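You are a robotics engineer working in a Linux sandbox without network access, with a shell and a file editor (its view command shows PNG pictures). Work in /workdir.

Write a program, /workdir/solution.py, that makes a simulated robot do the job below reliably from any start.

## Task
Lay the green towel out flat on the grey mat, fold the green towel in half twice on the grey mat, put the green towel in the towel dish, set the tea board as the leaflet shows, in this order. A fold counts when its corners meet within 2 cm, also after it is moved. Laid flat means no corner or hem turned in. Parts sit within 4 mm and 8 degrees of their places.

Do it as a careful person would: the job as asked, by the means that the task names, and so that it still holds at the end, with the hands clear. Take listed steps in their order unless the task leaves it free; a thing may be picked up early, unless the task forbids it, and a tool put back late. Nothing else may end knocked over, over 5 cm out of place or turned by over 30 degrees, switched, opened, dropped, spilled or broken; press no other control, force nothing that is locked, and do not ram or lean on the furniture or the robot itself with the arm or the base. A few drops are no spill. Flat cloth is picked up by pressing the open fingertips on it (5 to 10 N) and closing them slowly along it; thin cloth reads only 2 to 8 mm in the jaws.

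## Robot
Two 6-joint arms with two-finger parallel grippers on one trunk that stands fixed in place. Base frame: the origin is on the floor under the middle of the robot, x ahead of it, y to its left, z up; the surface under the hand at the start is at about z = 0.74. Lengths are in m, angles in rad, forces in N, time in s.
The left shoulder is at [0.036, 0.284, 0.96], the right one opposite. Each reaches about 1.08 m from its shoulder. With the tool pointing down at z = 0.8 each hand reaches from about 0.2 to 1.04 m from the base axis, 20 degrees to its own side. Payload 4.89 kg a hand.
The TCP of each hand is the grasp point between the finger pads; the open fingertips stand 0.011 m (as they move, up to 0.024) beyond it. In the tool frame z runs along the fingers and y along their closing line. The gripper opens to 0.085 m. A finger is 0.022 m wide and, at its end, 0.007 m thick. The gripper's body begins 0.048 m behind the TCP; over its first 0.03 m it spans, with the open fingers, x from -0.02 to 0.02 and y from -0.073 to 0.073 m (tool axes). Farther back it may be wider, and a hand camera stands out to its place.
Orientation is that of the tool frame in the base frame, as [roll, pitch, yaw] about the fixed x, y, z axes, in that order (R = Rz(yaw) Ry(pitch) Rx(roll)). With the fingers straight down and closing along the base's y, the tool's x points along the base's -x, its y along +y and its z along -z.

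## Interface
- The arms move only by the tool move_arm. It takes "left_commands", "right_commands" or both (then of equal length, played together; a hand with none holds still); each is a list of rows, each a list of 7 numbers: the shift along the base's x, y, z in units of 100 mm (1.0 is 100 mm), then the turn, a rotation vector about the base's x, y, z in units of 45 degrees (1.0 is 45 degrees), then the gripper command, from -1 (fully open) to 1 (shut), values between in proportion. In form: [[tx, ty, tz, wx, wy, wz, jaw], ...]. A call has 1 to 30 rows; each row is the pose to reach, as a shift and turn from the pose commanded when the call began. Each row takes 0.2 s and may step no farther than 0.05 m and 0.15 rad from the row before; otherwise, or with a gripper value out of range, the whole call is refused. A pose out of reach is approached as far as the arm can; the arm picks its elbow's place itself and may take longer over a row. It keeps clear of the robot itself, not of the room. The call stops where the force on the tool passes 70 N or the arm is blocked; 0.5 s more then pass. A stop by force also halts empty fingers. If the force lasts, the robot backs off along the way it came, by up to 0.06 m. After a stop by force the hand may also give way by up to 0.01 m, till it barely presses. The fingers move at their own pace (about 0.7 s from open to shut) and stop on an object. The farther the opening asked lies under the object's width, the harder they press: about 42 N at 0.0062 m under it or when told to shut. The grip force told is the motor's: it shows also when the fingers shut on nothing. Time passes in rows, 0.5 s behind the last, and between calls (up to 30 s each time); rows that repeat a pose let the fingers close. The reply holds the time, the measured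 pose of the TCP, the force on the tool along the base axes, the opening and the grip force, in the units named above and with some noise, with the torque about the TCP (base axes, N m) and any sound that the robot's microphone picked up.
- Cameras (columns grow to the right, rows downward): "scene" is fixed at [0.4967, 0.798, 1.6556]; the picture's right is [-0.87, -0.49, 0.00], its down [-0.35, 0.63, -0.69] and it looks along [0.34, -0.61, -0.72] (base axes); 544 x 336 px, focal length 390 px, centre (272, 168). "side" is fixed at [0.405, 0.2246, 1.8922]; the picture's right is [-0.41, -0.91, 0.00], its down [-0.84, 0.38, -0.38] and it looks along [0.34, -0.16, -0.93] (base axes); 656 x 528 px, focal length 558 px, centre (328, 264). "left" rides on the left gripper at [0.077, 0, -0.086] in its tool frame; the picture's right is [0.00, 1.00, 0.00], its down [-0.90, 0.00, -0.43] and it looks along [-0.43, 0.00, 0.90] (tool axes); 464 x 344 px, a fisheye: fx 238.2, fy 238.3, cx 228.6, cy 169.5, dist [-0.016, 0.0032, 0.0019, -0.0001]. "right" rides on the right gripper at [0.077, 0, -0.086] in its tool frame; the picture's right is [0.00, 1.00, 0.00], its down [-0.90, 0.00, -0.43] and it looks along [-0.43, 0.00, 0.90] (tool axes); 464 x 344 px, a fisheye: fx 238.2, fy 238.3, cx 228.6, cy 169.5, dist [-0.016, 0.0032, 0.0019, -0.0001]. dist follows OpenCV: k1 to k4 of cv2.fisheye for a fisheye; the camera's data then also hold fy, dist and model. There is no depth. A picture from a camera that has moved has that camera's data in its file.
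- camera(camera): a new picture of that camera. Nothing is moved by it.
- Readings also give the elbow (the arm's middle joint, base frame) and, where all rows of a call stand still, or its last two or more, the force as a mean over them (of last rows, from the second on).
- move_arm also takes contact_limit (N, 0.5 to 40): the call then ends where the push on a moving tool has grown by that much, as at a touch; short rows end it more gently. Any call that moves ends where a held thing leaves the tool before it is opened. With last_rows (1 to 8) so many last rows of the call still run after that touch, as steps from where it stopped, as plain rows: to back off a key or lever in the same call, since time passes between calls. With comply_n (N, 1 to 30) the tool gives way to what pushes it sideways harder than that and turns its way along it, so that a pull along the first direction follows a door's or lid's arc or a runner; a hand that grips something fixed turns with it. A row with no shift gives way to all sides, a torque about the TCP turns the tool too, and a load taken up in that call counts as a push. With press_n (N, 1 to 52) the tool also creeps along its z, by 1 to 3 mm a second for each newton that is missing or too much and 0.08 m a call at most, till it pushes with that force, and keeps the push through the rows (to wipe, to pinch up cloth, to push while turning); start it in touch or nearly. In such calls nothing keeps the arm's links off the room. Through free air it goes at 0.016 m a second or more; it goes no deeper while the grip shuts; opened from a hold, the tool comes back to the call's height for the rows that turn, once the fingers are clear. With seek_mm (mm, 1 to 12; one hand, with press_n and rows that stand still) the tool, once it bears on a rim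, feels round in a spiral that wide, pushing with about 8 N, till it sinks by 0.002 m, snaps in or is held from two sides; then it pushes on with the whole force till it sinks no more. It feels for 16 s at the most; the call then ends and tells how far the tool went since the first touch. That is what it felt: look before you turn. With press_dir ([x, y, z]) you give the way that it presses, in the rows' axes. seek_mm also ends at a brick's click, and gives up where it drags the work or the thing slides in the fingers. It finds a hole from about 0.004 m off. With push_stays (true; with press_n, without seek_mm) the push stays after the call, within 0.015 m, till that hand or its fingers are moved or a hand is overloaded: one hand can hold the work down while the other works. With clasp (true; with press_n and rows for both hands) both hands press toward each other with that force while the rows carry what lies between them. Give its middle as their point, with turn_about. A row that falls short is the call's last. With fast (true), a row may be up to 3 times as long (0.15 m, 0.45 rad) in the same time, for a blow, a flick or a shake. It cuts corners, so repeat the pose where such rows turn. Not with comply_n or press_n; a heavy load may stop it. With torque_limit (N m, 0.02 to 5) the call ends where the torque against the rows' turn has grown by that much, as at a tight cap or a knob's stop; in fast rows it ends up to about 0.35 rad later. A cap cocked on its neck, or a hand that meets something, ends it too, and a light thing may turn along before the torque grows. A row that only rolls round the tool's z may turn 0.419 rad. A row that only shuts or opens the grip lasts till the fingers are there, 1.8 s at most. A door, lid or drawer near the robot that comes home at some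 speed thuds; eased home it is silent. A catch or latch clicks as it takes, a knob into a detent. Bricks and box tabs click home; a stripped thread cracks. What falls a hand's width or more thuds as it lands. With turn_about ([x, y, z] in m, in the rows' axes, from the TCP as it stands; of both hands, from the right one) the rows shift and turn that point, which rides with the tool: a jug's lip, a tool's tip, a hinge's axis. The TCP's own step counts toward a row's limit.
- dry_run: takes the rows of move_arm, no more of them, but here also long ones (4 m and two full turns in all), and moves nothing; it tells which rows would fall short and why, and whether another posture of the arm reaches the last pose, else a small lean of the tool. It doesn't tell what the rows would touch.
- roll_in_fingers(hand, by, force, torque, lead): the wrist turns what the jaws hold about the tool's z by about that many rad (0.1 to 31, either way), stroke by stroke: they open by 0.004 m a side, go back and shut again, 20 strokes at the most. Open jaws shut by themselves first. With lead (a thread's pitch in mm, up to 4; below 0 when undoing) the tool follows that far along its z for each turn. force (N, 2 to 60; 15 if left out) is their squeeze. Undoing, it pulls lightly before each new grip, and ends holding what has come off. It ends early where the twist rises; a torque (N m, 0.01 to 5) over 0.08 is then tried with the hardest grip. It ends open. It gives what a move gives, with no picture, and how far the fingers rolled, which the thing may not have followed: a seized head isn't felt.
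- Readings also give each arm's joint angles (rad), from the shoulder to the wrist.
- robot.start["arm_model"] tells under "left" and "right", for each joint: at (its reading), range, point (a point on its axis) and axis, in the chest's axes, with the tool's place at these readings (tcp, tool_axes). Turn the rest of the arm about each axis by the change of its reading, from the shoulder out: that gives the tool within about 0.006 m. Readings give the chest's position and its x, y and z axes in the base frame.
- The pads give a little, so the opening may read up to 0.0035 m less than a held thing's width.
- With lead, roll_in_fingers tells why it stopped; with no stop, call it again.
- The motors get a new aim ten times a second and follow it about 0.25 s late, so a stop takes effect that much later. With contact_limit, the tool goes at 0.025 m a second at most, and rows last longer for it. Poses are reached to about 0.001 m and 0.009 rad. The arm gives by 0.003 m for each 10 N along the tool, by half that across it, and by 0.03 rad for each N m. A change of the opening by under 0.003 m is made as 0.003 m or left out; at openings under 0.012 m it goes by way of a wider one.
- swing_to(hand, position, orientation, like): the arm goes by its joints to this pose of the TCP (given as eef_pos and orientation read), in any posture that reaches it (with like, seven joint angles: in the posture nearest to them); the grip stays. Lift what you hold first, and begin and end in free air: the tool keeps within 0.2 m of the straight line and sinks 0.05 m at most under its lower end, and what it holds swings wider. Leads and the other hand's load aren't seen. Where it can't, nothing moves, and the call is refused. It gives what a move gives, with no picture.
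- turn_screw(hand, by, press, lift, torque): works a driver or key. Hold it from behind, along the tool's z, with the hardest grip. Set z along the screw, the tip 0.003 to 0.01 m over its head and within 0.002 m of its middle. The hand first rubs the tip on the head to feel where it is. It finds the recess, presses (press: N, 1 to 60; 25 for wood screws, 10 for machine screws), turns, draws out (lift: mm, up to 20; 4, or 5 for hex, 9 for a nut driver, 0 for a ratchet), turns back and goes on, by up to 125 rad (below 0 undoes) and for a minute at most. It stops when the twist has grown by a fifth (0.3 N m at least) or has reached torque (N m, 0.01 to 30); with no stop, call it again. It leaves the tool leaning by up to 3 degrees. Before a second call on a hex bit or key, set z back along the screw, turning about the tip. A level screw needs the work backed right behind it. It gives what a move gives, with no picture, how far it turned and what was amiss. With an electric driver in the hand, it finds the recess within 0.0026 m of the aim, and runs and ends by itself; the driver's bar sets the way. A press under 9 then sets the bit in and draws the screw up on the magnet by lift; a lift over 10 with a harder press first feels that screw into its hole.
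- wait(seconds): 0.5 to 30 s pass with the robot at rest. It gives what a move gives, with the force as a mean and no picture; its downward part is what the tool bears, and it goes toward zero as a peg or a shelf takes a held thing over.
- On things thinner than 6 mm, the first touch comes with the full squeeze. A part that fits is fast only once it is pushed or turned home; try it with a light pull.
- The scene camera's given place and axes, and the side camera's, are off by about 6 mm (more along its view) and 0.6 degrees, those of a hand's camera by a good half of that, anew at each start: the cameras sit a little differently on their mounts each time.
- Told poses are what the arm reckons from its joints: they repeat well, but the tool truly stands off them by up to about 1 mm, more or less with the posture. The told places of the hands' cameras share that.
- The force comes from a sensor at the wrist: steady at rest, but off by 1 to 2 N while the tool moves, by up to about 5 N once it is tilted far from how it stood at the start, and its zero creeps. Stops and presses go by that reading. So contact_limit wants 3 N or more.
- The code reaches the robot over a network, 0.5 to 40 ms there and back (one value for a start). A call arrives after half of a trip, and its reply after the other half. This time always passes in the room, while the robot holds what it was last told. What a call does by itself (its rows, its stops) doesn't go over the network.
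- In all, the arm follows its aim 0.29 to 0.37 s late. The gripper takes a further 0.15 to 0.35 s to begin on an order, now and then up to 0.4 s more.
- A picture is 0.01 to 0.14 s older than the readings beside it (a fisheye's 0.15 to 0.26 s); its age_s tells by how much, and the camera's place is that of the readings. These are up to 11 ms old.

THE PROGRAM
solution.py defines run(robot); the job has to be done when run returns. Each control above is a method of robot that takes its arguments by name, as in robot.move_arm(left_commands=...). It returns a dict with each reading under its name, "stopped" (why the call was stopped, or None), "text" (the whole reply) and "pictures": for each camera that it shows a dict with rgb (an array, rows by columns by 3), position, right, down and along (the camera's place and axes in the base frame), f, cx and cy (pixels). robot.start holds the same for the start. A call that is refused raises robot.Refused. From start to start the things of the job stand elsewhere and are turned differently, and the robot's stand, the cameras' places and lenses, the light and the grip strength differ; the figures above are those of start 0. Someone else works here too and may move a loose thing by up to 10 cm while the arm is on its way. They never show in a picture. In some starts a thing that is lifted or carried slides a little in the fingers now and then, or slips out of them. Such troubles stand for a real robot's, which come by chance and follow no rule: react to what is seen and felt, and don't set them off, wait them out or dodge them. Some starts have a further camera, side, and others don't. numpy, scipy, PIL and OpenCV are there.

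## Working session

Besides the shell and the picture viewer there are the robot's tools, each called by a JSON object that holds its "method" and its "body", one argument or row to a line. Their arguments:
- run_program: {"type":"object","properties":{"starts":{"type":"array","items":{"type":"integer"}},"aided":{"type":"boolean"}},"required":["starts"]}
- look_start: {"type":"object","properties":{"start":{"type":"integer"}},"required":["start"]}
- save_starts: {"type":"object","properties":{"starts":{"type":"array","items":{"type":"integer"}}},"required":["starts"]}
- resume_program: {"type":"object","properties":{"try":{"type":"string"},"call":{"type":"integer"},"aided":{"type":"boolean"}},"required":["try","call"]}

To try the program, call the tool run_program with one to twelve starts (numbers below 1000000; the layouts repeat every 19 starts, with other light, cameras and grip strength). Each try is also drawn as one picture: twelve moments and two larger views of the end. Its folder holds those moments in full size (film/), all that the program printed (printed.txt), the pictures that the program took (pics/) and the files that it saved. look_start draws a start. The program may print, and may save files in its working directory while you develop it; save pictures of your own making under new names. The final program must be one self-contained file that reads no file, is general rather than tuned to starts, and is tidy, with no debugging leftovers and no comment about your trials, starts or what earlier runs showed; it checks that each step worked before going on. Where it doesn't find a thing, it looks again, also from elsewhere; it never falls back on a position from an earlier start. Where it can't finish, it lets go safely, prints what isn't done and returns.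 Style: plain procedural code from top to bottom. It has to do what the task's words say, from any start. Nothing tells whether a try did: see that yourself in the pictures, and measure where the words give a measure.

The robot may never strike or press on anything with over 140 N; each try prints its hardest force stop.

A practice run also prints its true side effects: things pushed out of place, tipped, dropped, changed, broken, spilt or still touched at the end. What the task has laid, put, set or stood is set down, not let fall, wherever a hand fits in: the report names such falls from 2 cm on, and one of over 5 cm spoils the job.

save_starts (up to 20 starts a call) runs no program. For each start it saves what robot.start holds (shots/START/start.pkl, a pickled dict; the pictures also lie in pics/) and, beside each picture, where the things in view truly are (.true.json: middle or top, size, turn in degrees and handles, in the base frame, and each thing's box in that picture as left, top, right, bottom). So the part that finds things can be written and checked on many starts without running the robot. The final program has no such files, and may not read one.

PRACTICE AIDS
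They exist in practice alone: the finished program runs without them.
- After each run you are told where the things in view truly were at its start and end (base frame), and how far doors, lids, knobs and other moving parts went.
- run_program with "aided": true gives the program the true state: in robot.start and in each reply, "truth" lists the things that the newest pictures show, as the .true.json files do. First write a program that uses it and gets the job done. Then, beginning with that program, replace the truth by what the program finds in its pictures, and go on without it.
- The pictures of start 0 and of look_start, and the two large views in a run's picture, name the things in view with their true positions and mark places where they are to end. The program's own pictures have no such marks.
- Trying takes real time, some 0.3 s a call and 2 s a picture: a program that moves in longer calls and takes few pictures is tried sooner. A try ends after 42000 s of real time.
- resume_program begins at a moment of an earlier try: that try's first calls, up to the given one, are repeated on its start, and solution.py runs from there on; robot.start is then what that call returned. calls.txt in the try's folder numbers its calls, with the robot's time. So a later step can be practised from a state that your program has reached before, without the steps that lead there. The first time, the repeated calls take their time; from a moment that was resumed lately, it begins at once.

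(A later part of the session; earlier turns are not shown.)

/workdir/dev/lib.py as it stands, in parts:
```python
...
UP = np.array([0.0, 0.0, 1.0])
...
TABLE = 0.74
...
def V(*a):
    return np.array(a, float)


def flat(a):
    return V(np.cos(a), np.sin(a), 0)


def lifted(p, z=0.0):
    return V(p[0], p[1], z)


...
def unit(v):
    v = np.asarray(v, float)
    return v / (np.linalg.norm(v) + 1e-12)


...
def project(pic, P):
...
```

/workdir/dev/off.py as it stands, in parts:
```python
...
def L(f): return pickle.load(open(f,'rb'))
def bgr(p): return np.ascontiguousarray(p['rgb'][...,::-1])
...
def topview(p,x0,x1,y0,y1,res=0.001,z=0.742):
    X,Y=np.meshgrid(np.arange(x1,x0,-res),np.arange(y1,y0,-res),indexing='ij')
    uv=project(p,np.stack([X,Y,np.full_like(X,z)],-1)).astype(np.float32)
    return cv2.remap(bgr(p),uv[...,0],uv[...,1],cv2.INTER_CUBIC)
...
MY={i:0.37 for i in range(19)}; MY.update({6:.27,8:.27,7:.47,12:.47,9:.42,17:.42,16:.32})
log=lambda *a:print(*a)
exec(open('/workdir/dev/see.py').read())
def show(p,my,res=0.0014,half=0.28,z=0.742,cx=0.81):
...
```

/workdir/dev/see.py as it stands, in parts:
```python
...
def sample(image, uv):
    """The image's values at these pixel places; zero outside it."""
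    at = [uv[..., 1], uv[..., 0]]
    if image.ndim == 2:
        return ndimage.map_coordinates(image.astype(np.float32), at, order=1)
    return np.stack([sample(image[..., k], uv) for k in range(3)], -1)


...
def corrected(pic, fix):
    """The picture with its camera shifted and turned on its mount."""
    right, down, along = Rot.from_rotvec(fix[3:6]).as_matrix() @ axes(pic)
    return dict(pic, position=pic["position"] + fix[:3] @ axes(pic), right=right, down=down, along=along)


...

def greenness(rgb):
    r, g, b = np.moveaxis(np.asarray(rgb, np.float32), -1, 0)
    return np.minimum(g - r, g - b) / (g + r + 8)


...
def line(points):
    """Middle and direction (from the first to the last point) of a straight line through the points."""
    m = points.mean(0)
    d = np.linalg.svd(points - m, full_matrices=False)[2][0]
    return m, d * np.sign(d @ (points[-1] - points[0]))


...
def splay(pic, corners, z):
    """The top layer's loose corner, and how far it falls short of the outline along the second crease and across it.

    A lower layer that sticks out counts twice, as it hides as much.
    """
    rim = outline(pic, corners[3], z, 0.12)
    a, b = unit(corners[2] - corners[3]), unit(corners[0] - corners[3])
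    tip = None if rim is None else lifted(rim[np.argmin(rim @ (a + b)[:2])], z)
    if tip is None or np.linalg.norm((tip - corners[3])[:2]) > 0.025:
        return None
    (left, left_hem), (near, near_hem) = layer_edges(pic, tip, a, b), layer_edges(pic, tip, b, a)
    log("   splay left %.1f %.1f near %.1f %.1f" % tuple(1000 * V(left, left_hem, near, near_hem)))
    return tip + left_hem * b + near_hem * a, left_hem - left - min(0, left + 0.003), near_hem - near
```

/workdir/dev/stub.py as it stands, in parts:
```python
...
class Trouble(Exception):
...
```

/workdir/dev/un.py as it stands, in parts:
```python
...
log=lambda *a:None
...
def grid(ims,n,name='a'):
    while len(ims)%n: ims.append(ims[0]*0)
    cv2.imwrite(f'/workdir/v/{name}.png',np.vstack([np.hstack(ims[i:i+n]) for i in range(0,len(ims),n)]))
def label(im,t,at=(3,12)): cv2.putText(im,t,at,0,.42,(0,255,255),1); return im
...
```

View /workdir/runs/089_start163/film.png

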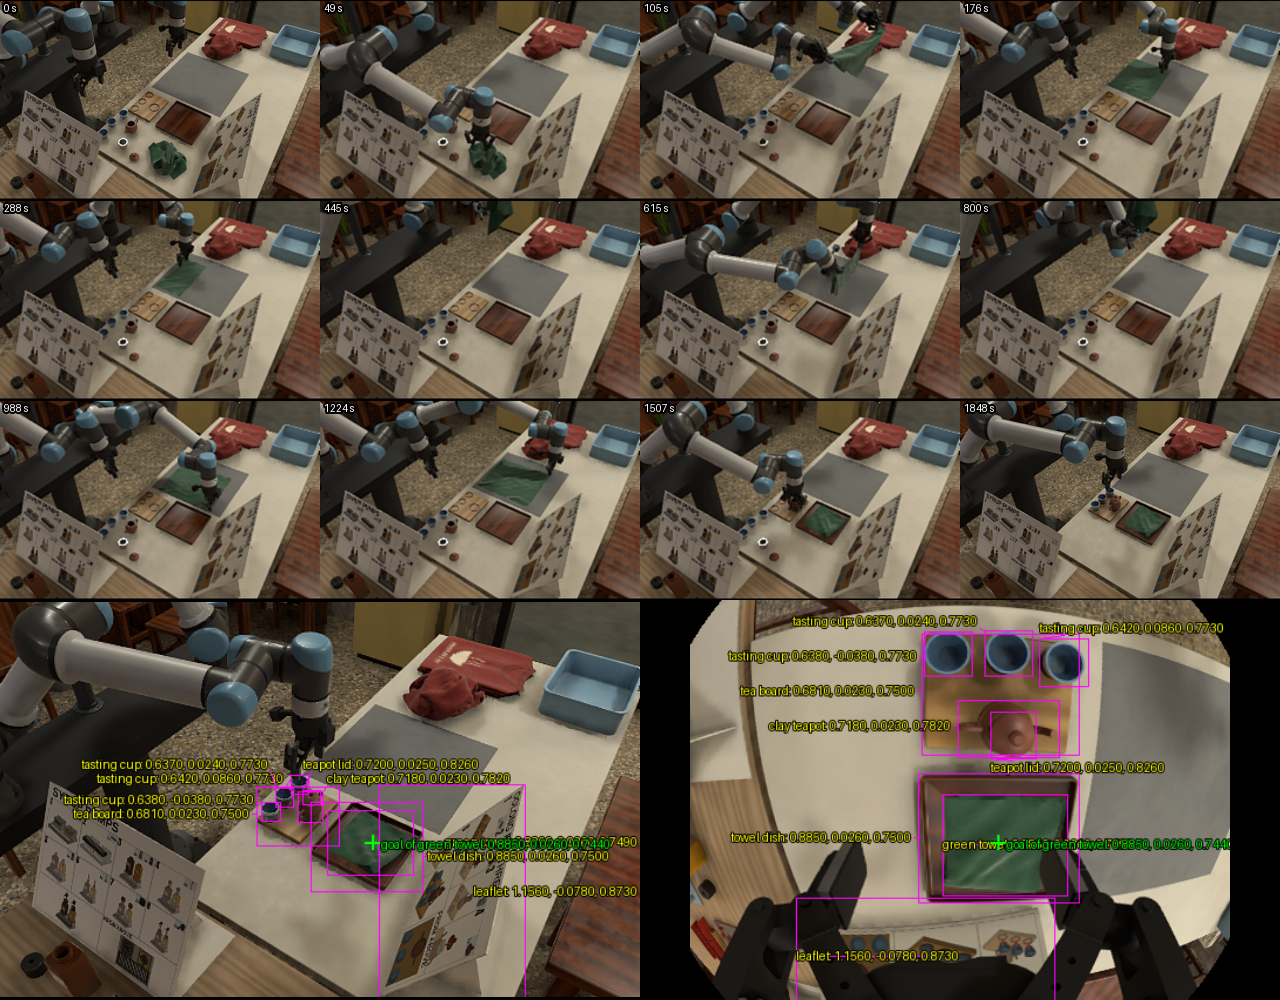

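```bash
cd /workdir; sed -n '/^STEP 0/,$p' runs/089_start163/log.txt | grep -v -E "true|^board|^carried|^gripped|^trouble" | cut -c1-150; cat dev/tsee.py
```

```text
STEP 0
      found small ring [0.6405 0.0215 0.756 ] 1.00
      found small ring [0.642 0.082 0.756] 1.00
      found small ring [ 0.6393 -0.0399  0.756 ] 0.97
      found teapot [ 0.7054 -0.1524  0.74  ] 0.98
      spout widths 6.8 7.8
      found strainer [ 0.733 -0.247  0.74 ] 0.99
      found lid [ 0.8092 -0.2689  0.74  ] 1.00
      found cup [ 0.6239 -0.2533  0.74  ] 1.00
      found cup [ 0.6091 -0.1808  0.74  ] 1.00
      found cup [ 0.6214 -0.1076  0.74  ] 1.00
      found teapot [ 0.706  -0.1531  0.74  ] 1.00
      spout widths 5.7 9.0
      spout widths 5.7 9.0
   grip teapot yaw 1.56 -> 4.66 lean 0.0 room 0.0120 0.0112
      found big ring [0.7173 0.0213 0.756 ] 1.00
      found teapot [ 0.7059 -0.1536  0.74  ] 1.00
      spout widths 5.0 8.7
      spout widths 5.0 8.7
      found teapot [ 0.7057 -0.151   0.74  ] 0.91
   lowered high 0.0002 force [0.9 0.4 1. ] torque [-0.037  0.127  0.02 ] w 0.0584 27.6
      found teapot [0.7188 0.0238 0.756 ] 0.99
      spout widths 6.4 0.4
      spout widths 6.4 0.4
   SITS teapot [1.7 1.5] turned 1.3
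STEP 1
      found small ring [0.6405 0.0215 0.756 ] 1.00
      found small ring [0.6423 0.0824 0.756 ] 1.00
      found small ring [ 0.639  -0.0398  0.756 ] 0.97
      found strainer [ 0.7337 -0.2479  0.74  ] 1.00
      found lid [ 0.8091 -0.2689  0.74  ] 1.00
      found cup [ 0.6236 -0.2536  0.74  ] 1.00
      found cup [ 0.6091 -0.1808  0.74  ] 1.00
      found cup [ 0.6214 -0.1076  0.74  ] 1.00
   grip strainer yaw 5.20 -> 5.20 lean 0.4 room 0.0120 0.0120
      found teapot [0.7188 0.0237 0.756 ] 1.00
      spout widths 6.1 0.7
      found strainer [ 0.7342 -0.2509  0.74  ] 1.00
      found strainer [ 0.7342 -0.2525  0.74  ] 1.00
   lowered high 0.0156 force [-0.4 -0.5  0.6] torque [ 0.055 -0.006  0.035] w 0.0403 21.1
   lowered high 0.0156 force [-0.2 -0.5  1. ] torque [0.068 0.03  0.014] w 0.0403 21.2
   lowered high 0.0154 force [-1.   0.3  0.3] torque [-0.074 -0.099  0.036] w 0.0403 21.0
   lowered high 0.0154 force [-1.1  0.4  0.3] torque [-0.116 -0.141  0.037] w 0.0403 21.4
   lowered high -0.0002 force [ 0.  -0.4  0.6] torque [0.073 0.022 0.012] w 0.0403 21.4
TROUBLE the strainer did not go into its place
      found small ring [0.6406 0.0216 0.756 ] 1.00
      found small ring [0.642 0.082 0.756] 1.00
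      found small ring [ 0.6395 -0.0398  0.756 ] 0.98
      found strainer [ 0.7352 -0.2469  0.74  ] 1.00
      found lid [ 0.8091 -0.269   0.74  ] 1.00
      found cup [ 0.6235 -0.2535  0.74  ] 1.00
      found cup [ 0.6089 -0.1808  0.74  ] 1.00
      found cup [ 0.6214 -0.1077  0.74  ] 1.00
   grip strainer yaw 5.20 -> 5.20 lean 0.4 room 0.0120 0.0120
      found teapot [0.719  0.0238 0.756 ] 1.00
      spout widths 6.3 0.9
      found strainer [ 0.7359 -0.2492  0.74  ] 1.00
      found strainer [ 0.736  -0.2511  0.74  ] 1.00
   lowered high 0.0011 force [-0.6 -0.6  0.9] torque [ 0.119 -0.049  0.037] w 0.04 19.6
      found strainer [0.7205 0.0243 0.7785] 1.00
      spout widths 0.0 1.7
   SITS strainer [0.2 1.3] turned 98.3
STEP 2
      found small ring [0.6405 0.0215 0.756 ] 1.00
      found small ring [0.6418 0.0824 0.756 ] 1.00
      found small ring [ 0.639  -0.0395  0.756 ] 0.96
      found lid [ 0.809  -0.2686  0.74  ] 1.00
      found cup [ 0.6236 -0.2531  0.74  ] 1.00
      found cup [ 0.609  -0.1806  0.74  ] 1.00
      found cup [ 0.6212 -0.1075  0.74  ] 1.00
   grip lid yaw 4.68 -> 4.68 lean 0.4 room 0.0120 0.0120
      found strainer [0.7204 0.0241 0.7785] 1.00
      found lid [ 0.8097 -0.2708  0.74  ] 1.00
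      found lid [ 0.809  -0.2716  0.74  ] 0.98
   lowered high 0.0002 force [-0.9 -0.2  1.3] torque [ 0.086 -0.12   0.058] w 0.0136 27.4
      found lid [0.7209 0.0241 0.81  ] 0.97
      spout widths 0.0 2.9
   SITS lid [-0.3 -0.5] turned 98.4
STEP 3
      found small ring [0.6405 0.0213 0.756 ] 1.00
      found small ring [0.6421 0.0823 0.756 ] 1.00
      found small ring [ 0.6395 -0.04    0.756 ] 0.98
      found cup [ 0.6237 -0.2535  0.74  ] 1.00
      found cup [ 0.609  -0.1808  0.74  ] 1.00
      found cup [ 0.6213 -0.1077  0.74  ] 1.00
   grip cup yaw 4.94 -> 4.94 lean 0.0 room 0.0120 0.0113
      found small ring [0.6409 0.0851 0.756 ] 1.00
      found cup [ 0.6202 -0.108   0.74  ] 1.00
      found cup [ 0.6203 -0.1082  0.74  ] 1.00
   lowered high 0.0002 force [0.7 0.3 0.9] torque [-0.066  0.095 -0.01 ] w 0.0445 19.5
      found cup [0.6421 0.0863 0.756 ] 1.00
   SITS cup [1.4 0.6] turned 0.0
STEP 4
      found small ring [0.6407 0.022  0.756 ] 1.00
      found small ring [ 0.6395 -0.039   0.756 ] 0.97
      found cup [ 0.6238 -0.2533  0.74  ] 1.00
      found cup [ 0.6091 -0.1806  0.74  ] 1.00
      found cup [0.641  0.0925 0.74  ] 1.00
   grip cup yaw 5.33 -> 5.33 lean 0.1 room 0.0120 0.0091
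      found small ring [0.6399 0.0237 0.756 ] 1.00
      found cup [ 0.608  -0.1815  0.74  ] 1.00
      found cup [ 0.6074 -0.1837  0.74  ] 1.00
   lowered high 0.0043 force [0.2 0.8 0.8] torque [-0.106  0.055 -0.001] w 0.044 20.1
   lowered high 0.0043 force [0.4 0.9 0.4] torque [-0.129  0.079 -0.012] w 0.044 19.8
   lowered high 0.0043 force [0.4 1.  0.6] torque [-0.14   0.069 -0.022] w 0.044 19.7
   lowered high 0.0043 force [0.3 0.7 0.4] torque [-0.104  0.067 -0.001] w 0.044 20.0
   lowered high 0.0038 force [ 0.7 -0.6  0.2] torque [ 0.113  0.105 -0.   ] w 0.0435 19.4
   lowered high 0.0037 force [ 0.1 -0.5  0.1] torque [0.091 0.012 0.011] w 0.0435 19.3
   lowered high 0.0037 force [ 0.1 -0.5  0.1] torque [0.101 0.022 0.011] w 0.0435 19.4
   lowered high 0.0037 force [ 0.4 -1.  -0.3] torque [0.161 0.058 0.001] w 0.0435 18.7
TROUBLE the cup did not go into its place
      found small ring [0.6407 0.022  0.756 ] 1.00
      found small ring [ 0.6393 -0.0391  0.756 ] 0.97
      found cup [ 0.6238 -0.2534  0.74  ] 1.00
      found cup [ 0.6143 -0.1786  0.74  ] 1.00
      found cup [0.6412 0.0926 0.74  ] 1.00
   grip cup yaw 5.33 -> 5.33 lean 0.1 room 0.0120 0.0091
      found small ring [0.6399 0.0239 0.756 ] 1.00
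      found cup [ 0.6129 -0.1793  0.74  ] 1.00
      found cup [ 0.6134 -0.1808  0.74  ] 1.00
   lowered high -0.0000 force [0.3 0.3 1.4] torque [-0.044  0.088 -0.001] w 0.044 19.5
      found cup [0.6422 0.0272 0.756 ] 1.00
   SITS cup [2.3 2.9] turned 0.0
TROUBLE the cup does not sit in its place
      found small ring [ 0.6402 -0.0389  0.756 ] 1.00
      found cup [ 0.6237 -0.2538  0.74  ] 1.00
      found cup [0.6407 0.0308 0.74  ] 1.00
      found cup [0.6423 0.0925 0.74  ] 1.00
      found cup [0.6426 0.0249 0.756 ] 1.00
      found cup [ 0.6265 -0.2465  0.756 ] 1.00
      found cup [0.644  0.0835 0.756 ] 1.00
   grip cup yaw 5.46 -> 5.46 lean 0.0 room 0.0092 0.0095
      found cup [0.642  0.0269 0.756 ] 1.00
      found cup [0.6428 0.0248 0.756 ] 0.87
   lowered high 0.0006 force [0.9 1.4 0.9] torque [-0.22   0.139  0.02 ] w 0.0448 18.6
      found cup [0.6388 0.0252 0.756 ] 1.00
   SITS cup [-0.8  1.1] turned 0.0
STEP 5
      found small ring [ 0.6407 -0.0379  0.756 ] 1.00
      found cup [ 0.6238 -0.2534  0.74  ] 1.00
      found cup [0.6379 0.0297 0.74  ] 1.00
      found cup [0.643  0.0936 0.74  ] 1.00
   grip cup yaw 4.42 -> 4.42 lean 0.4 room 0.0120 0.0092
      found small ring [ 0.6393 -0.0364  0.756 ] 1.00
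      found cup [ 0.6223 -0.2556  0.74  ] 1.00
      found cup [ 0.6209 -0.256   0.74  ] 1.00
   lowered high -0.0002 force [-0.8  0.7  0.8] torque [-0.087 -0.118  0.058] w 0.0445 17.5
      found cup [ 0.6403 -0.0363  0.756 ] 1.00
   SITS cup [1.1 0.3] turned 0.0
end t=1848.2 wall=3739  | l [0.5104, 0.5197, 1.1207] F[0.0, -0.2, -0.4] w=0.0851 | r [0.7508, -0.0314, 0.9809] F[1.4, 0.6, 0.6] w=0.0848


# Each round thing: the height and the radii of the band that shows from above, and its look as rings (shade, from, to, weight).
LOOKS = {
    "teapot": (0.052, 0.014, 0.021, (("dim", 0, 0.015, 0.6), ("red", 0.019, 0.025, 0.4), ("dim", 0.019, 0.023, -0.6))),
    "strainer": (0.039, 0.014, 0.024, (("steel", 0, 0.019, 1), ("steel", 0.026, 0.032, -0.7), ("blue", 0, 0.02, -1))),
    "lid": (0.009, 0.018, 0.025, (("clay", 0, 0.019, 1), ("clay", 0.033, 0.04, -1), ("dim", 0, 0.015, -0.5))),
    "cup": (0.034, 0.018, 0.026, (("blue", 0, 0.021, 1), ("blue", 0.027, 0.033, -0.7))),
    "big ring": (0.003, 0.019, 0.029, (("line", 0.023, 0.0255, 1), ("line", 0, 0.018, -1), ("wood", 0, 0.018, 0.5), ("any", 0, 0.018, -0.5))),
    "small ring": (0.003, 0.013, 0.023, (("line", 0.017, 0.0195, 1), ("line", 0, 0.013, -1), ("wood", 0, 0.013, 0.5), ("any", 0, 0.013, -0.5))),
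}


def shades(pic, centre, z):
    """Masks of a plan view, 0.6 m wide, for the colours of the tea things."""
    r, g, b = np.moveaxis(balanced(cv2.GaussianBlur(plan_view(pic, centre, 0.3, z), (0, 0), 0.8)), -1, 0)
    seen = r + g + b > 0
    return dict(any=np.ones_like(seen), dim=seen & (g < 0.24), red=r > 1.12 * g, blue=(b > 1.18 * g) & (r < 0.9 * g),
                clay=(r > 1.19 * g) & (r * b > 1.06 * g * g) & (g > 0.13),
                steel=(g > 0.05) & (g < 0.55) & (r < 1.25 * g) & (r > 0.88 * g) & (b > 0.8 * g) & (b < 1.2 * g),
                wood=(r > 1.08 * g) & (b < 0.88 * g) & (g > 0.35), line=g < 0.86 * cv2.morphologyEx(g, cv2.MORPH_CLOSE, np.ones((11, 11))))


def find_round(pic, kind, centre, foot, within, least=0.78):
    """All things of that kind that stand on the height foot within that distance of centre, the best fit first."""
    masks = shades(pic, centre, foot + LOOKS[kind][0])
    radius = np.hypot(*np.mgrid[-42:43, -42:43]) * 0.001
    fit = 0
    for shade, inner, outer, weight in LOOKS[kind][3]:
        band = (radius >= inner) & (radius <= outer)
        fit = fit + cv2.filter2D(masks[shade].astype(np.float32), -1, band * weight / band.sum())
    Y, X = np.mgrid[-300:300, -300:300] * 0.001
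    fit = fit * ((np.hypot(X, Y) < within) & (X + centre[0] > S["front"]) & (Y + centre[1] > S["side"]))
    found = []
    while fit.max() > least:
        at = np.unravel_index(fit.argmax(), fit.shape)
        near = np.hypot(X - X[at], Y - Y[at])
        best = (near < 0.008) & (fit > fit[at] - 0.03)
        found.append(V(centre[0] + X[best].mean(), centre[1] + Y[best].mean(), foot))
        log('      found', kind, found[-1].round(4), '%.2f' % fit[at])
        fit[near < 0.04] = 0
    return found


def centred(pic, kind, place):
    """The exact middle of a round thing: where its edges are sharpest when averaged round the circle."""
    height, inner, outer, _ = LOOKS[kind]
    spokes = np.array([flat(a) for a in np.arange(0, 2 * np.pi, np.pi / 30)])
    points = place + height * UP + np.arange(inner, outer, 0.0003)[:, None, None] * spokes
    image = np.sqrt(pic["rgb"].astype(np.float32))

    def blur(shift):
        profile = sample(image, project(pic, points + lifted(shift) * 0.001)).mean(1)
        return -(ndimage.gaussian_filter1d(profile, 1.5, axis=0, order=1) ** 2).sum()

    shift = optimize.brute(blur, [(-4, 4)] * 2, Ns=9, finish=None)
    return place + 0.001 * lifted(optimize.fmin(blur, shift, xtol=0.03, initial_simplex=shift + [[0, 0], [0.5, 0], [0, 0.5]], disp=False))


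def spout_heading(pic, place):
    """The direction of the teapot's spout, which from above is wider, longer and darker than the handle opposite."""
    image = np.log(pic["rgb"][..., 1] + 8.0)
    across = np.linspace(-0.007, 0.007, 29)

    def shadow(a):
        points = place + 0.042 * UP + np.linspace(0.038, 0.054, 12)[:, None, None] * flat(a) + across[:, None] * flat(a + np.pi / 2)
        light = sample(image, project(pic, points)).mean(0)
        return np.maximum(0, min(light[0], light[-1]) - light)

    a = max(np.arange(0, np.pi, 0.03), key=lambda a: sum(shadow(a + k) @ (0.007 - abs(across)) for k in (0, np.pi)))
    ends = [shadow(a) + 1e-6, shadow(a + np.pi) + 1e-6]
    log('      spout widths %.1f %.1f' % (ends[0].sum(), ends[1].sum()))
    return a + sum(end @ across / end.sum() for end in ends) / 0.09 + np.pi * (ends[1].sum() > ends[0].sum())


def board_frame(pic, centre, row):
    """The tea board's middle and its axes: along the row of small rings, in the sense of row, and from there toward the big ring."""
    found = find_board(pic, centre)
    rings = find_round(pic, "small ring", found[0], BOARD_TOP, 0.1) if found else []
    if not rings:
        return None
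    middle, along = found[0], flat(found[1])
    if len(rings) > 1:
        along = lifted(line(np.array([centred(pic, "small ring", ring) for ring in rings]))[1])
    across = np.cross(UP, along)
    return middle, np.c_[along * np.sign(along @ row), across * np.sign(across @ (middle - rings[0])), UP]
```

```bash
cd /workdir && rm -f v/a.png && cat > /tmp/v1.py <<'E'
exec(open('/workdir/dev/un.py').read())
ims=[]
for d in sorted(glob.glob(f'/workdir/runs/{sys.argv[1]}_start*')):
    s=int(d.split('start')[1]); my=MY[s%19]
    for n in('smooth','one','two','dish'):
        f=max(glob.glob(f'{d}/k*_left_{n}.pkl'),key=lambda f:int(re.search(r'/k(\d+)_',f)[1])); p=L(f)
        im=topview(p,.745,1.025,my-.483,my-.203,.0009,.752) if n=='dish' else topview(p,.55,1.03,my-.26,my+.22,.0012)
        im=cv2.resize(np.clip(255*(im/255.)**.7,0,255).astype(np.uint8),(195,195),interpolation=cv2.INTER_AREA); ims.append(label(im,str(s)) if n=='smooth' else im)
grid(ims,8)
E
python3 /tmp/v1.py 089; for s in 155 156 157 158 159 160 161 162 163 164 165 166; do echo $s $(grep -E "^FLAT|^FOLDED|splay left|^TROUBLE" runs/089_start$s/log.txt | grep -v -E "cup|strainer|teapot" | sed 's/blunt //; s/0\.//g; s/TROUBLE.*/ ## /; s/FOLDED //; s/splay left/S/;s/strokes /s/' | tr '\n' ';'); done
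```

```text
155 FLAT [316 313] 006 s0;[159 316] 003 [7 341 ];[164 162] 008 [704 257 ]; S -7 13.4 near -4.9 1.7;[155 151] 006 [882 032 ]; S -4.0 7.4 near -4.3 5; S -6.1 -4 near -3.1 5;
156 FLAT [315 313] 004 s1;[158 316] 003 [698 375 ];[165 16 ] 009 [701 304 ]; S -1.3 15.5 near -1.6 4.7; S -7 4.1 near -1.6 5.3;[159 157] 010 [89 03 ]; S -5.2 8.6 near -4.0 5.9; S -6.1 5 near -4.3 4.4;
157 FLAT [315 311] 006 s0;[158 314] 005 [699 339 ];[162 158] 008 [702 245 ]; S -1.3 -1.3 near -3.4 1.1;[158 158] 011 [89 016 ]; S -2.8 2 near -3.1 1.4;
158 FLAT [314 31 ] 005 s1;[157 314] 004 [699 241 ];[158 159] 015 [703 167 ]; S -1.6 13.7 near -1.3 1.4;[157 158] 013 [ 892 -074 ]; S -1.9 14.0 near -1.0 2.3; S -4.0 9.8 near -2.2 1.1; S -4.0 -4 near -2.5 1.7;
159 FLAT [313 31 ] 006 s0;[156 313] 006 [7 435 ];[158 164] 010 [703 354 ]; ## ;FLAT [307 308] 006 s0;[155 313] 006 [7 433 ];[157 158] 011 [7 36 ]; ## ;FLAT [304 313] 002 s2;[156 314] 004 [699 434 ];[157 163] 008 [703 357 ]; ## ; ## ;FLAT [313 309] 004 s0;[155 314] 005 [7 434 ];[156 157] 010 [706 363 ]; ## ;FLAT [312 312] 006 s1;[154 317] 012 [699 437 ];[158 157] 017 [704 364 ]; S -1.9 12.5 near -1.6 1.1;[153 154] 008 [887 123 ]; S -1.6 9.5 near -1.0 2.9; S -7 14 near -1.9 2.3;
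160 FLAT [314 312] 005 s0;[157 316] 005 [7 241 ];[161 159] 009 [701 168 ]; S -1.9 3.8 near -1.3 -1.3;[156 152] 008 [ 886 -068 ]; S -2.5 2.6 near -1.0 3.5;
161 FLAT [312 313] 007 s0;[158 316] 007 [701 39 ];[161 231] 055 [697 264 ]; ## ;FLAT [311 31 ] 003 s1;[156 316] 006 [702 388 ];[163 163] 015 [702 303 ]; S -2.2 13.7 near -1.3 2.0;[157 161] 010 [89 072 ]; S -1.3 29 near -2.5 8.0; S -1.3 18.2 near -3.4 7.1; S -3.7 11.6 near -4.3 4.4;
162 FLAT [311 308] 007 s0;[158 313] 007 [697 337 ];[16 158] 007 [698 258 ]; S -2.2 3.5 near -1.3 3.2;[157 15 ] 008 [89 024 ]; S -1.6 5.3 near -3.4 4.4;
163 FLAT [321 318] 005 s1;[162 32 ] 005 [699 34 ];[166 164] 009 [699 255 ]; ## ;FLAT [319 317] 008 s0;[162 32 ] 006 [699 339 ];[167 167] 012 [699 248 ]; ## ; ## ;FLAT [313 313] 008 s2;[161 32 ] 004 [701 34 ];[167 162] 012 [699 251 ]; S -1.3 1.7 near -3.4 1.4;[159 152] 013 [891 025 ]; S -7.6 5.0 near -2.5 2.0; S -4.3 6.2 near -2.2 2.0;
164 FLAT [312 31 ] 007 s0;[156 314] 006 [698 425 ];[161 157] 013 [702 353 ]; S -2.5 11 near -1.0 1.4;[153 153] 009 [879 116 ]; S -4.0 8.9 near -1.3 1.4; S -2.8 17 near -1.9 5; S -2.8 11.0 near -2.5 2;
165 FLAT [314 311] 004 s0;[157 319] 009 [698 334 ];[164 158] 010 [699 254 ]; S -1 14 near -3.7 5;[155 158] 011 [886 02 ]; S -4.6 14.0 near -3.4 3.2; S -3.7 9.5 near -2.8 4.4; S -4.0 3.8 near -3.7 4.1;
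166 FLAT [315 311] 007 s0;[157 315] 004 [699 34 ];[164 156] 009 [699 256 ]; S -1.0 14 near -2.2 1.7;[152 155] 014 [891 022 ]; S -6.7 14.6 near -2.5 4.4; S -3.4 11.9 near -4.0 2.6; S -3.4 4.4 near -4.6 3.2;
```

View /workdir/v/a.png

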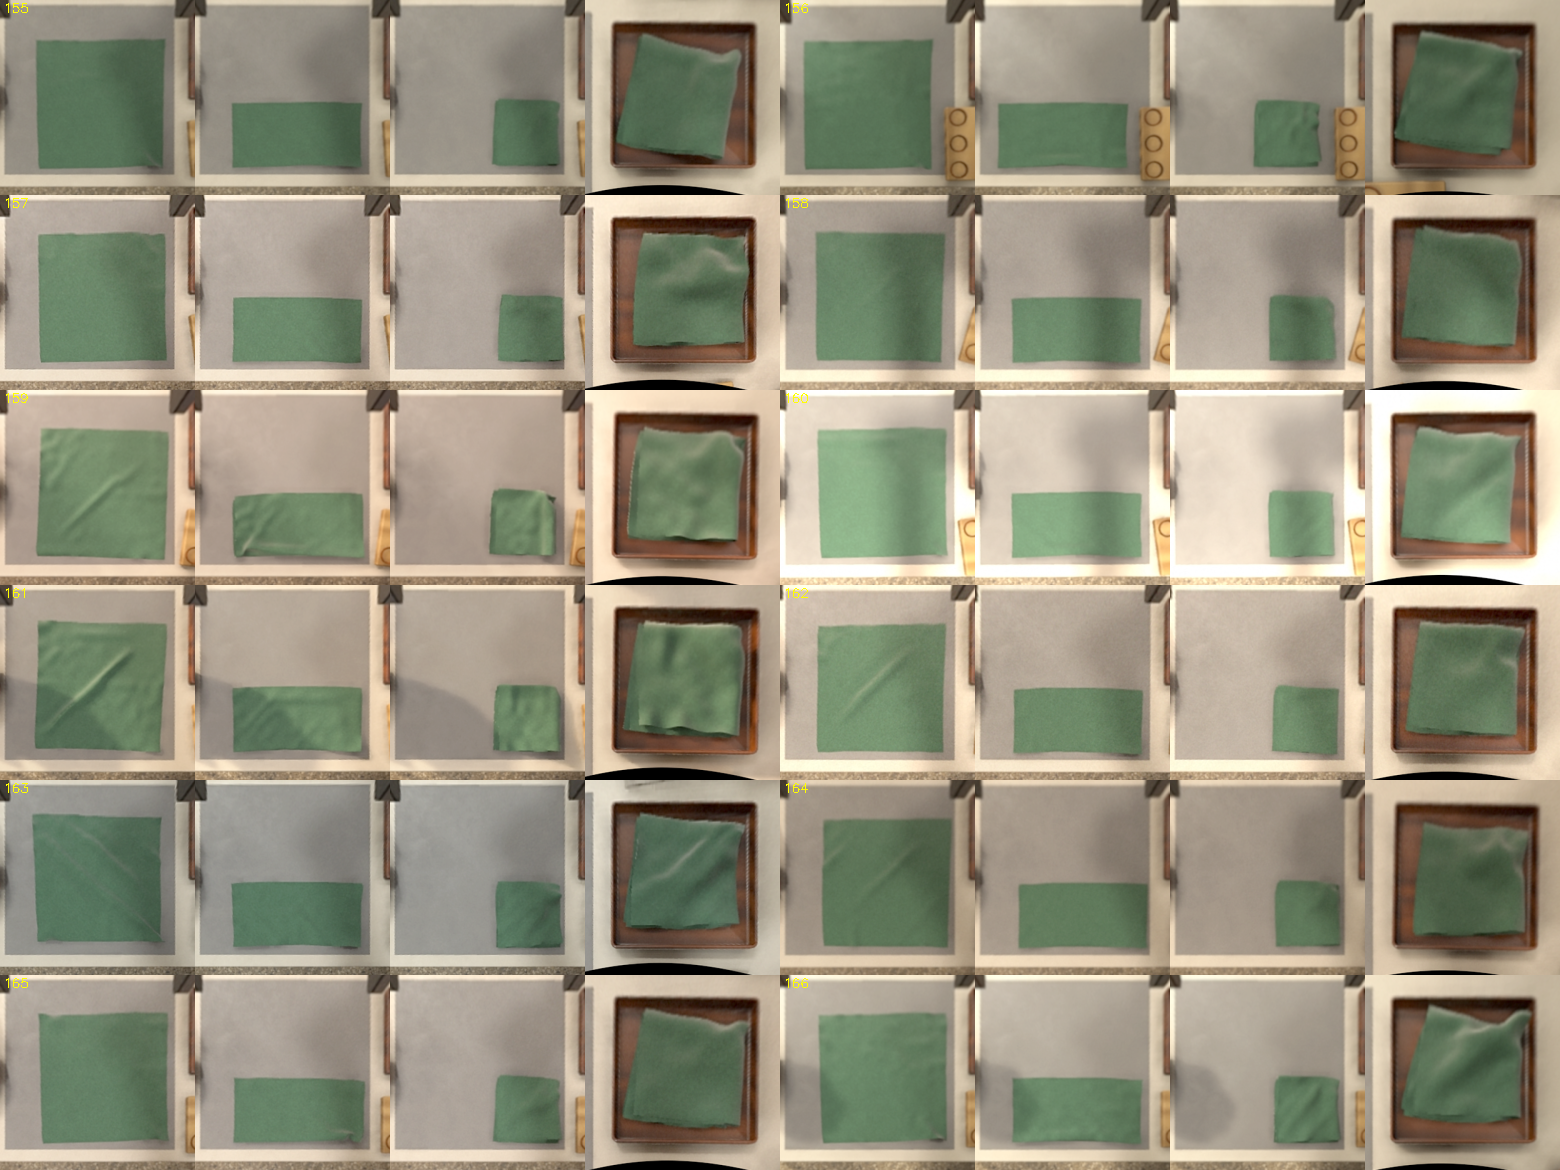

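```bash
cd /workdir && rm -f v/a.png && cat > /tmp/lf.py <<'E'
exec(open('/workdir/dev/un.py').read())
LF={155:(1.149,-.102,-88),157:(1.17,-.025,-88),158:(1.158,-.094,-103),160:(1.177,-.18,-97),161:(1.17,-.008,-83),163:(1.156,-.078,-80)}
ims=[]
for s,(x,y,a) in LF.items():
    u=flat(np.radians(a)); n=np.cross(UP,u); v=unit(n*.148+UP*.265)
    U,W=np.meshgrid(np.arange(-.23,.23,.0009),np.arange(.17,-.17,-.0009)); P=V(x,y,.873)-.022*n+U[...,None]*u+W[...,None]*v
    best=None
    for f in sorted(glob.glob(f'/workdir/runs/089_start{s}/k*.pkl')):
        p=L(f); uv=project(p,P[::20,::20]); ins=((uv>0)&(uv<[464,200])).all(-1)
        area=(abs(np.cross(np.diff(uv,axis=0)[:,1:],np.diff(uv,axis=1)[1:]))*ins[1:,1:]).sum()*ins.mean()**3
        if best is None or area>best[0]: best=area,p,f
    uv=project(best[1],P).astype(np.float32); im=cv2.remap(bgr(best[1]),uv[...,0],uv[...,1],cv2.INTER_CUBIC); print(s,best[0],best[2][-25:])
    ims.append(label(np.clip(im*(240/np.percentile(im,95)),0,255).astype(np.uint8),str(s)))
grid(ims,3)
E
python3 /tmp/lf.py 2>&1 | grep -v -i -E "warn|area="; ls v | head -30
```

```text
155 15656.040717889357 art155/k013_left_hang.pkl
157 15649.833876985196 art157/k013_left_hang.pkl
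158 16696.79231303042 art158/k018_left_hang.pkl
160 15288.630356179709 art160/k013_left_hang.pkl
161 15516.932992827413 art161/k054_left_hang.pkl
163 15600.199248450494 art163/k089_left_hang.pkl
a.png
cornerdish_0.png
cornerdish_1.png
cornermat_0.png
cornermat_1.png
layouts.txt
```

View /workdir/v/a.png

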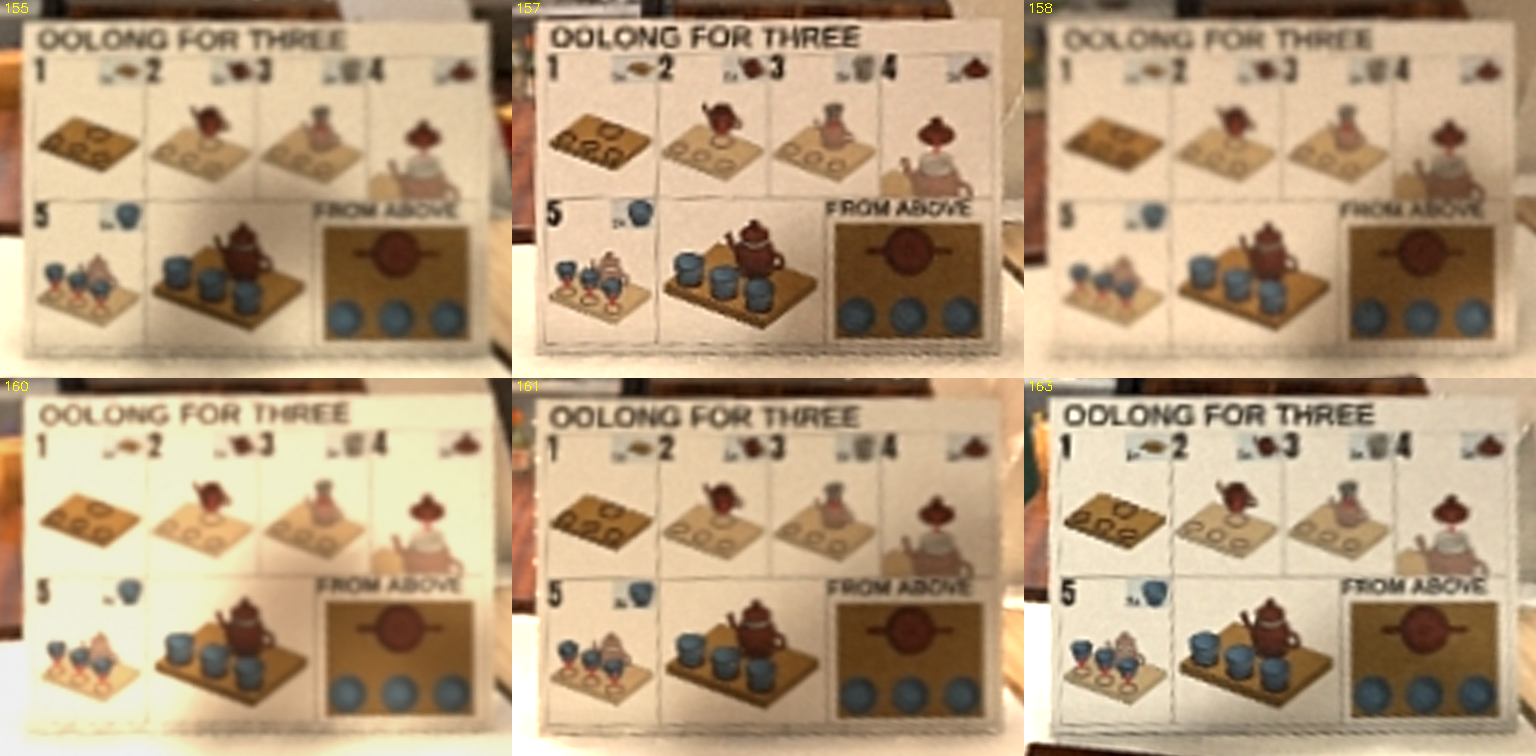

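```bash
cd /workdir && rm -f v/a.png && cat > /tmp/ed.py <<'E'
exec(open('/workdir/dev/un.py').read())
ims=[]
for s in (155,160,161):
    fs=sorted(glob.glob(f'/workdir/runs/089_start{s}/k0*.pkl'))
    for k in (0,5,7,8): ims.append(cv2.resize(bgr(L(fs[k])),(390,290)))
grid(ims,4)
E
python3 /tmp/ed.py; grep -n 'S\["front"\]\|S\["side"\]' dev/{lib,see,tsee,fl,f5,tea,main}.py | cut -c1-190
```

```text
dev/tsee.py:33:    fit = fit * ((np.hypot(X, Y) < within) & (X + centre[0] > S["front"]) & (Y + centre[1] > S["side"]))
dev/fl.py:50:    S["front"], S["side"] = S["mat"][0] - 0.243, S["mat"][1] - 0.68
dev/fl.py:114:    while lean < 0.5 and links(h, place, point(-1.1, lean))["end"][1] < S["side"] + 0.02:
dev/fl.py:131:        inner = inner[inner[:, 0] > S["front"] + 0.02]
dev/fl.py:179:    keeper = next((h for h in [*filter(holds, HANDS), *shut] if pose(h)[0][2] > 0.8 or pose(h)[0][0] < S["front"] + 0.03), None)
dev/fl.py:320:    far = V(S["front"] + TOWEL - 0.04, S["lane"] - TOWEL / 2 + 0.03, TOP)
dev/fl.py:351:    if np.linalg.norm(tops[0] - tops[1]) < 0.8 * TOWEL or min(tops[:, 0].min() - 0.07, tops[:, 0].mean() - least) < S["front"]:
dev/tea.py:36:    return feasible("right", p, R, 0.008) and (end[1] > S["side"] - 0.005 or end[2] > 1.07)
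```

View /workdir/v/a.png

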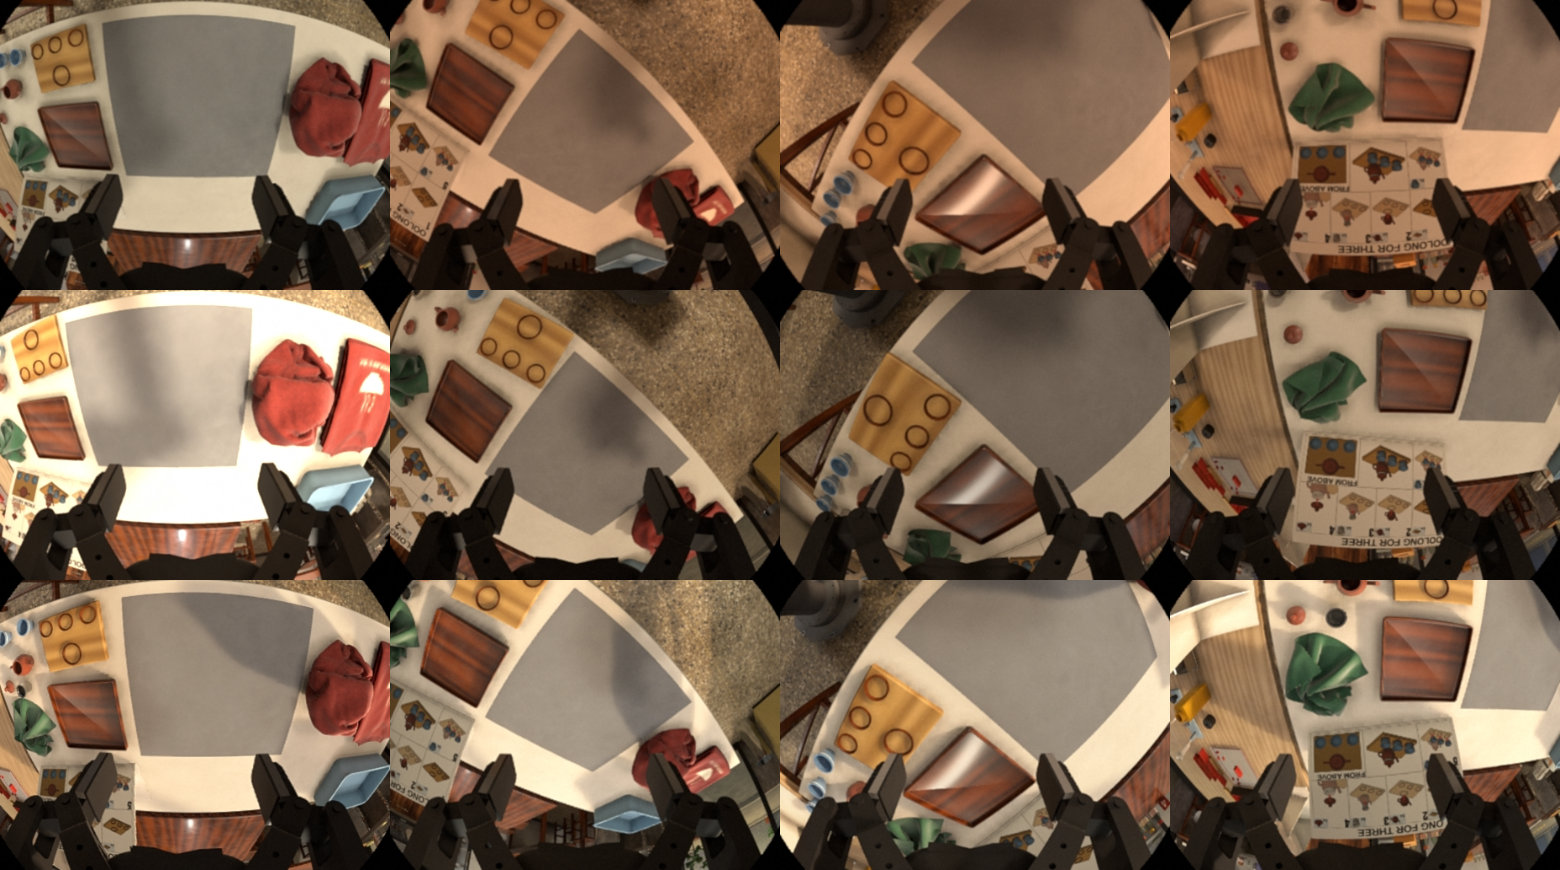

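```bash
cd /workdir && python3 - <<'E'
def sub(f,a,b):
    s=open(f).read(); assert s.count(a)==1,(f,a,s.count(a)); open(f,'w').write(s.replace(a,b))
sub('dev/see.py','''def greenness(rgb):''','''def table_edge(pic, start, out):
    """Where the pale table top ends on the way outward from that place: the first sharp drop of the light along a straight line."""
    steps = np.arange(0, 0.35, 0.001)
    points = lifted(start, TABLE) + np.linspace(-0.12, 0.12, 60)[:, None, None] * np.cross(UP, out) + steps[:, None] * out
    light = np.log(sample(pic["rgb"], project(pic, points)).sum(-1) + 30)
    drop = -np.median(ndimage.gaussian_filter1d(light, 2, order=1), 0)
    first = np.argmax(drop > 0.025)
    log("table edge", first, drop[:max(1, first - 6)].max(), drop[first:first + 7].max())
    if not first:
        raise Trouble("the table's edge was not seen")
    return start + out * steps[first + drop[first:first + 7].argmax()]


def greenness(rgb):''')
E
cat dev/off.py | head -12; cat > /tmp/ed.py <<'E'
exec(open('/workdir/dev/un.py').read())
LG=[]; log=lambda *a:LG.append(a[2:]) if a[0]=='table edge' else 0
seen={}
for d in sorted(glob.glob('/workdir/runs/0[678]*_start*')):
    s=int(d.split('start')[1]); c=sorted(glob.glob(d+'/k00?_right_cal.pkl')); h=sorted(glob.glob(d+'/k0*_right_heap.pkl'))
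    if c and h: seen[s]=(c[0],h[0])
R=[]
for s,(c,h) in seen.items():
    c,h=L(c),L(h); m=h['mat']; c=corrected(c,h['fix']); LG.clear()
    try: a=table_edge(c,m+[-.22,0,0],V(-1,0,0))[0]; b=table_edge(h,m+[0,-.47,0],V(0,-1,0))[1]
    except Trouble as e: print(s,e,LG); continue
    R.append([s,(a-m[0]+.243)*1000,(b-m[1]+.68)*1000,*LG[0],*LG[1]])
R=np.array(R); np.set_printoptions(suppress=True,precision=3); print(len(R)); print(np.percentile(R[:,1:],[0,5,50,95,100],axis=0)); print(R[abs(R[:,1:3]-np.median(R[:,1:3],0)).max(1)>3])
E
python3 /tmp/ed.py
```

```text
import sys, pickle, glob, json
sys.path.insert(0,'/workdir'); sys.path.insert(0,'/workdir/dev')
from lib import *
from montage import montage
class FR: pass
def load_start(i):
    r=FR(); r.start=pickle.load(open(f'/workdir/shots/{i}/start.pkl','rb')); begin(r); return r.start
def tri(obs):
    A=np.zeros((3,3)); b=np.zeros(3)
    for pic,uv in obs:
        d=rays(pic,uv); M=np.eye(3)-np.outer(d,d); A+=M; b+=M@pic['position']
    return np.linalg.solve(A,b)
89
[[  0.    -18.     -0.001   0.043   0.002   0.103]
 [  1.    -17.     -0.      0.06    0.003   0.112]
 [  4.    -14.      0.      0.08    0.006   0.127]
 [  7.    -12.      0.001   0.108   0.012   0.149]
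 [  7.    -11.      0.001   0.115   0.016   0.152]]
[[  1.      2.    -17.      0.      0.091   0.006   0.123]
 [  6.      6.    -17.     -0.      0.082   0.008   0.124]
 [ 16.      2.    -17.      0.001   0.072   0.005   0.112]
 [ 65.      7.    -14.      0.      0.057   0.003   0.139]
 [ 71.      7.    -16.      0.      0.066   0.006   0.121]
 [ 74.      2.    -11.      0.001   0.105   0.005   0.136]
 [ 76.      7.    -18.     -0.001   0.082   0.009   0.12 ]
 [ 77.      1.    -14.     -0.      0.065   0.007   0.126]
 [ 78.      0.    -17.      0.001   0.072   0.011   0.135]
 [ 81.      1.    -12.      0.      0.115   0.006   0.135]
 [ 82.      7.    -15.      0.      0.067   0.008   0.108]
 [ 85.      1.    -15.     -0.      0.073   0.006   0.13 ]
 [104.      5.    -11.      0.      0.086   0.005   0.128]
 [112.      3.    -18.      0.      0.072   0.005   0.125]
 [115.      3.    -17.     -0.      0.074   0.007   0.125]
 [120.      2.    -17.      0.001   0.075   0.011   0.103]
 [141.      7.    -15.     -0.      0.044   0.002   0.118]
 [150.      3.    -17.     -0.      0.073   0.007   0.132]
 [155.      0.    -15.     -0.      0.07    0.006   0.113]
 [156.      7.    -13.     -0.      0.083   0.004   0.113]
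 [161.      1.    -15.     -0.      0.077   0.006   0.124]
 [163.      7.    -12.     -0.      0.076   0.009   0.118]]
```

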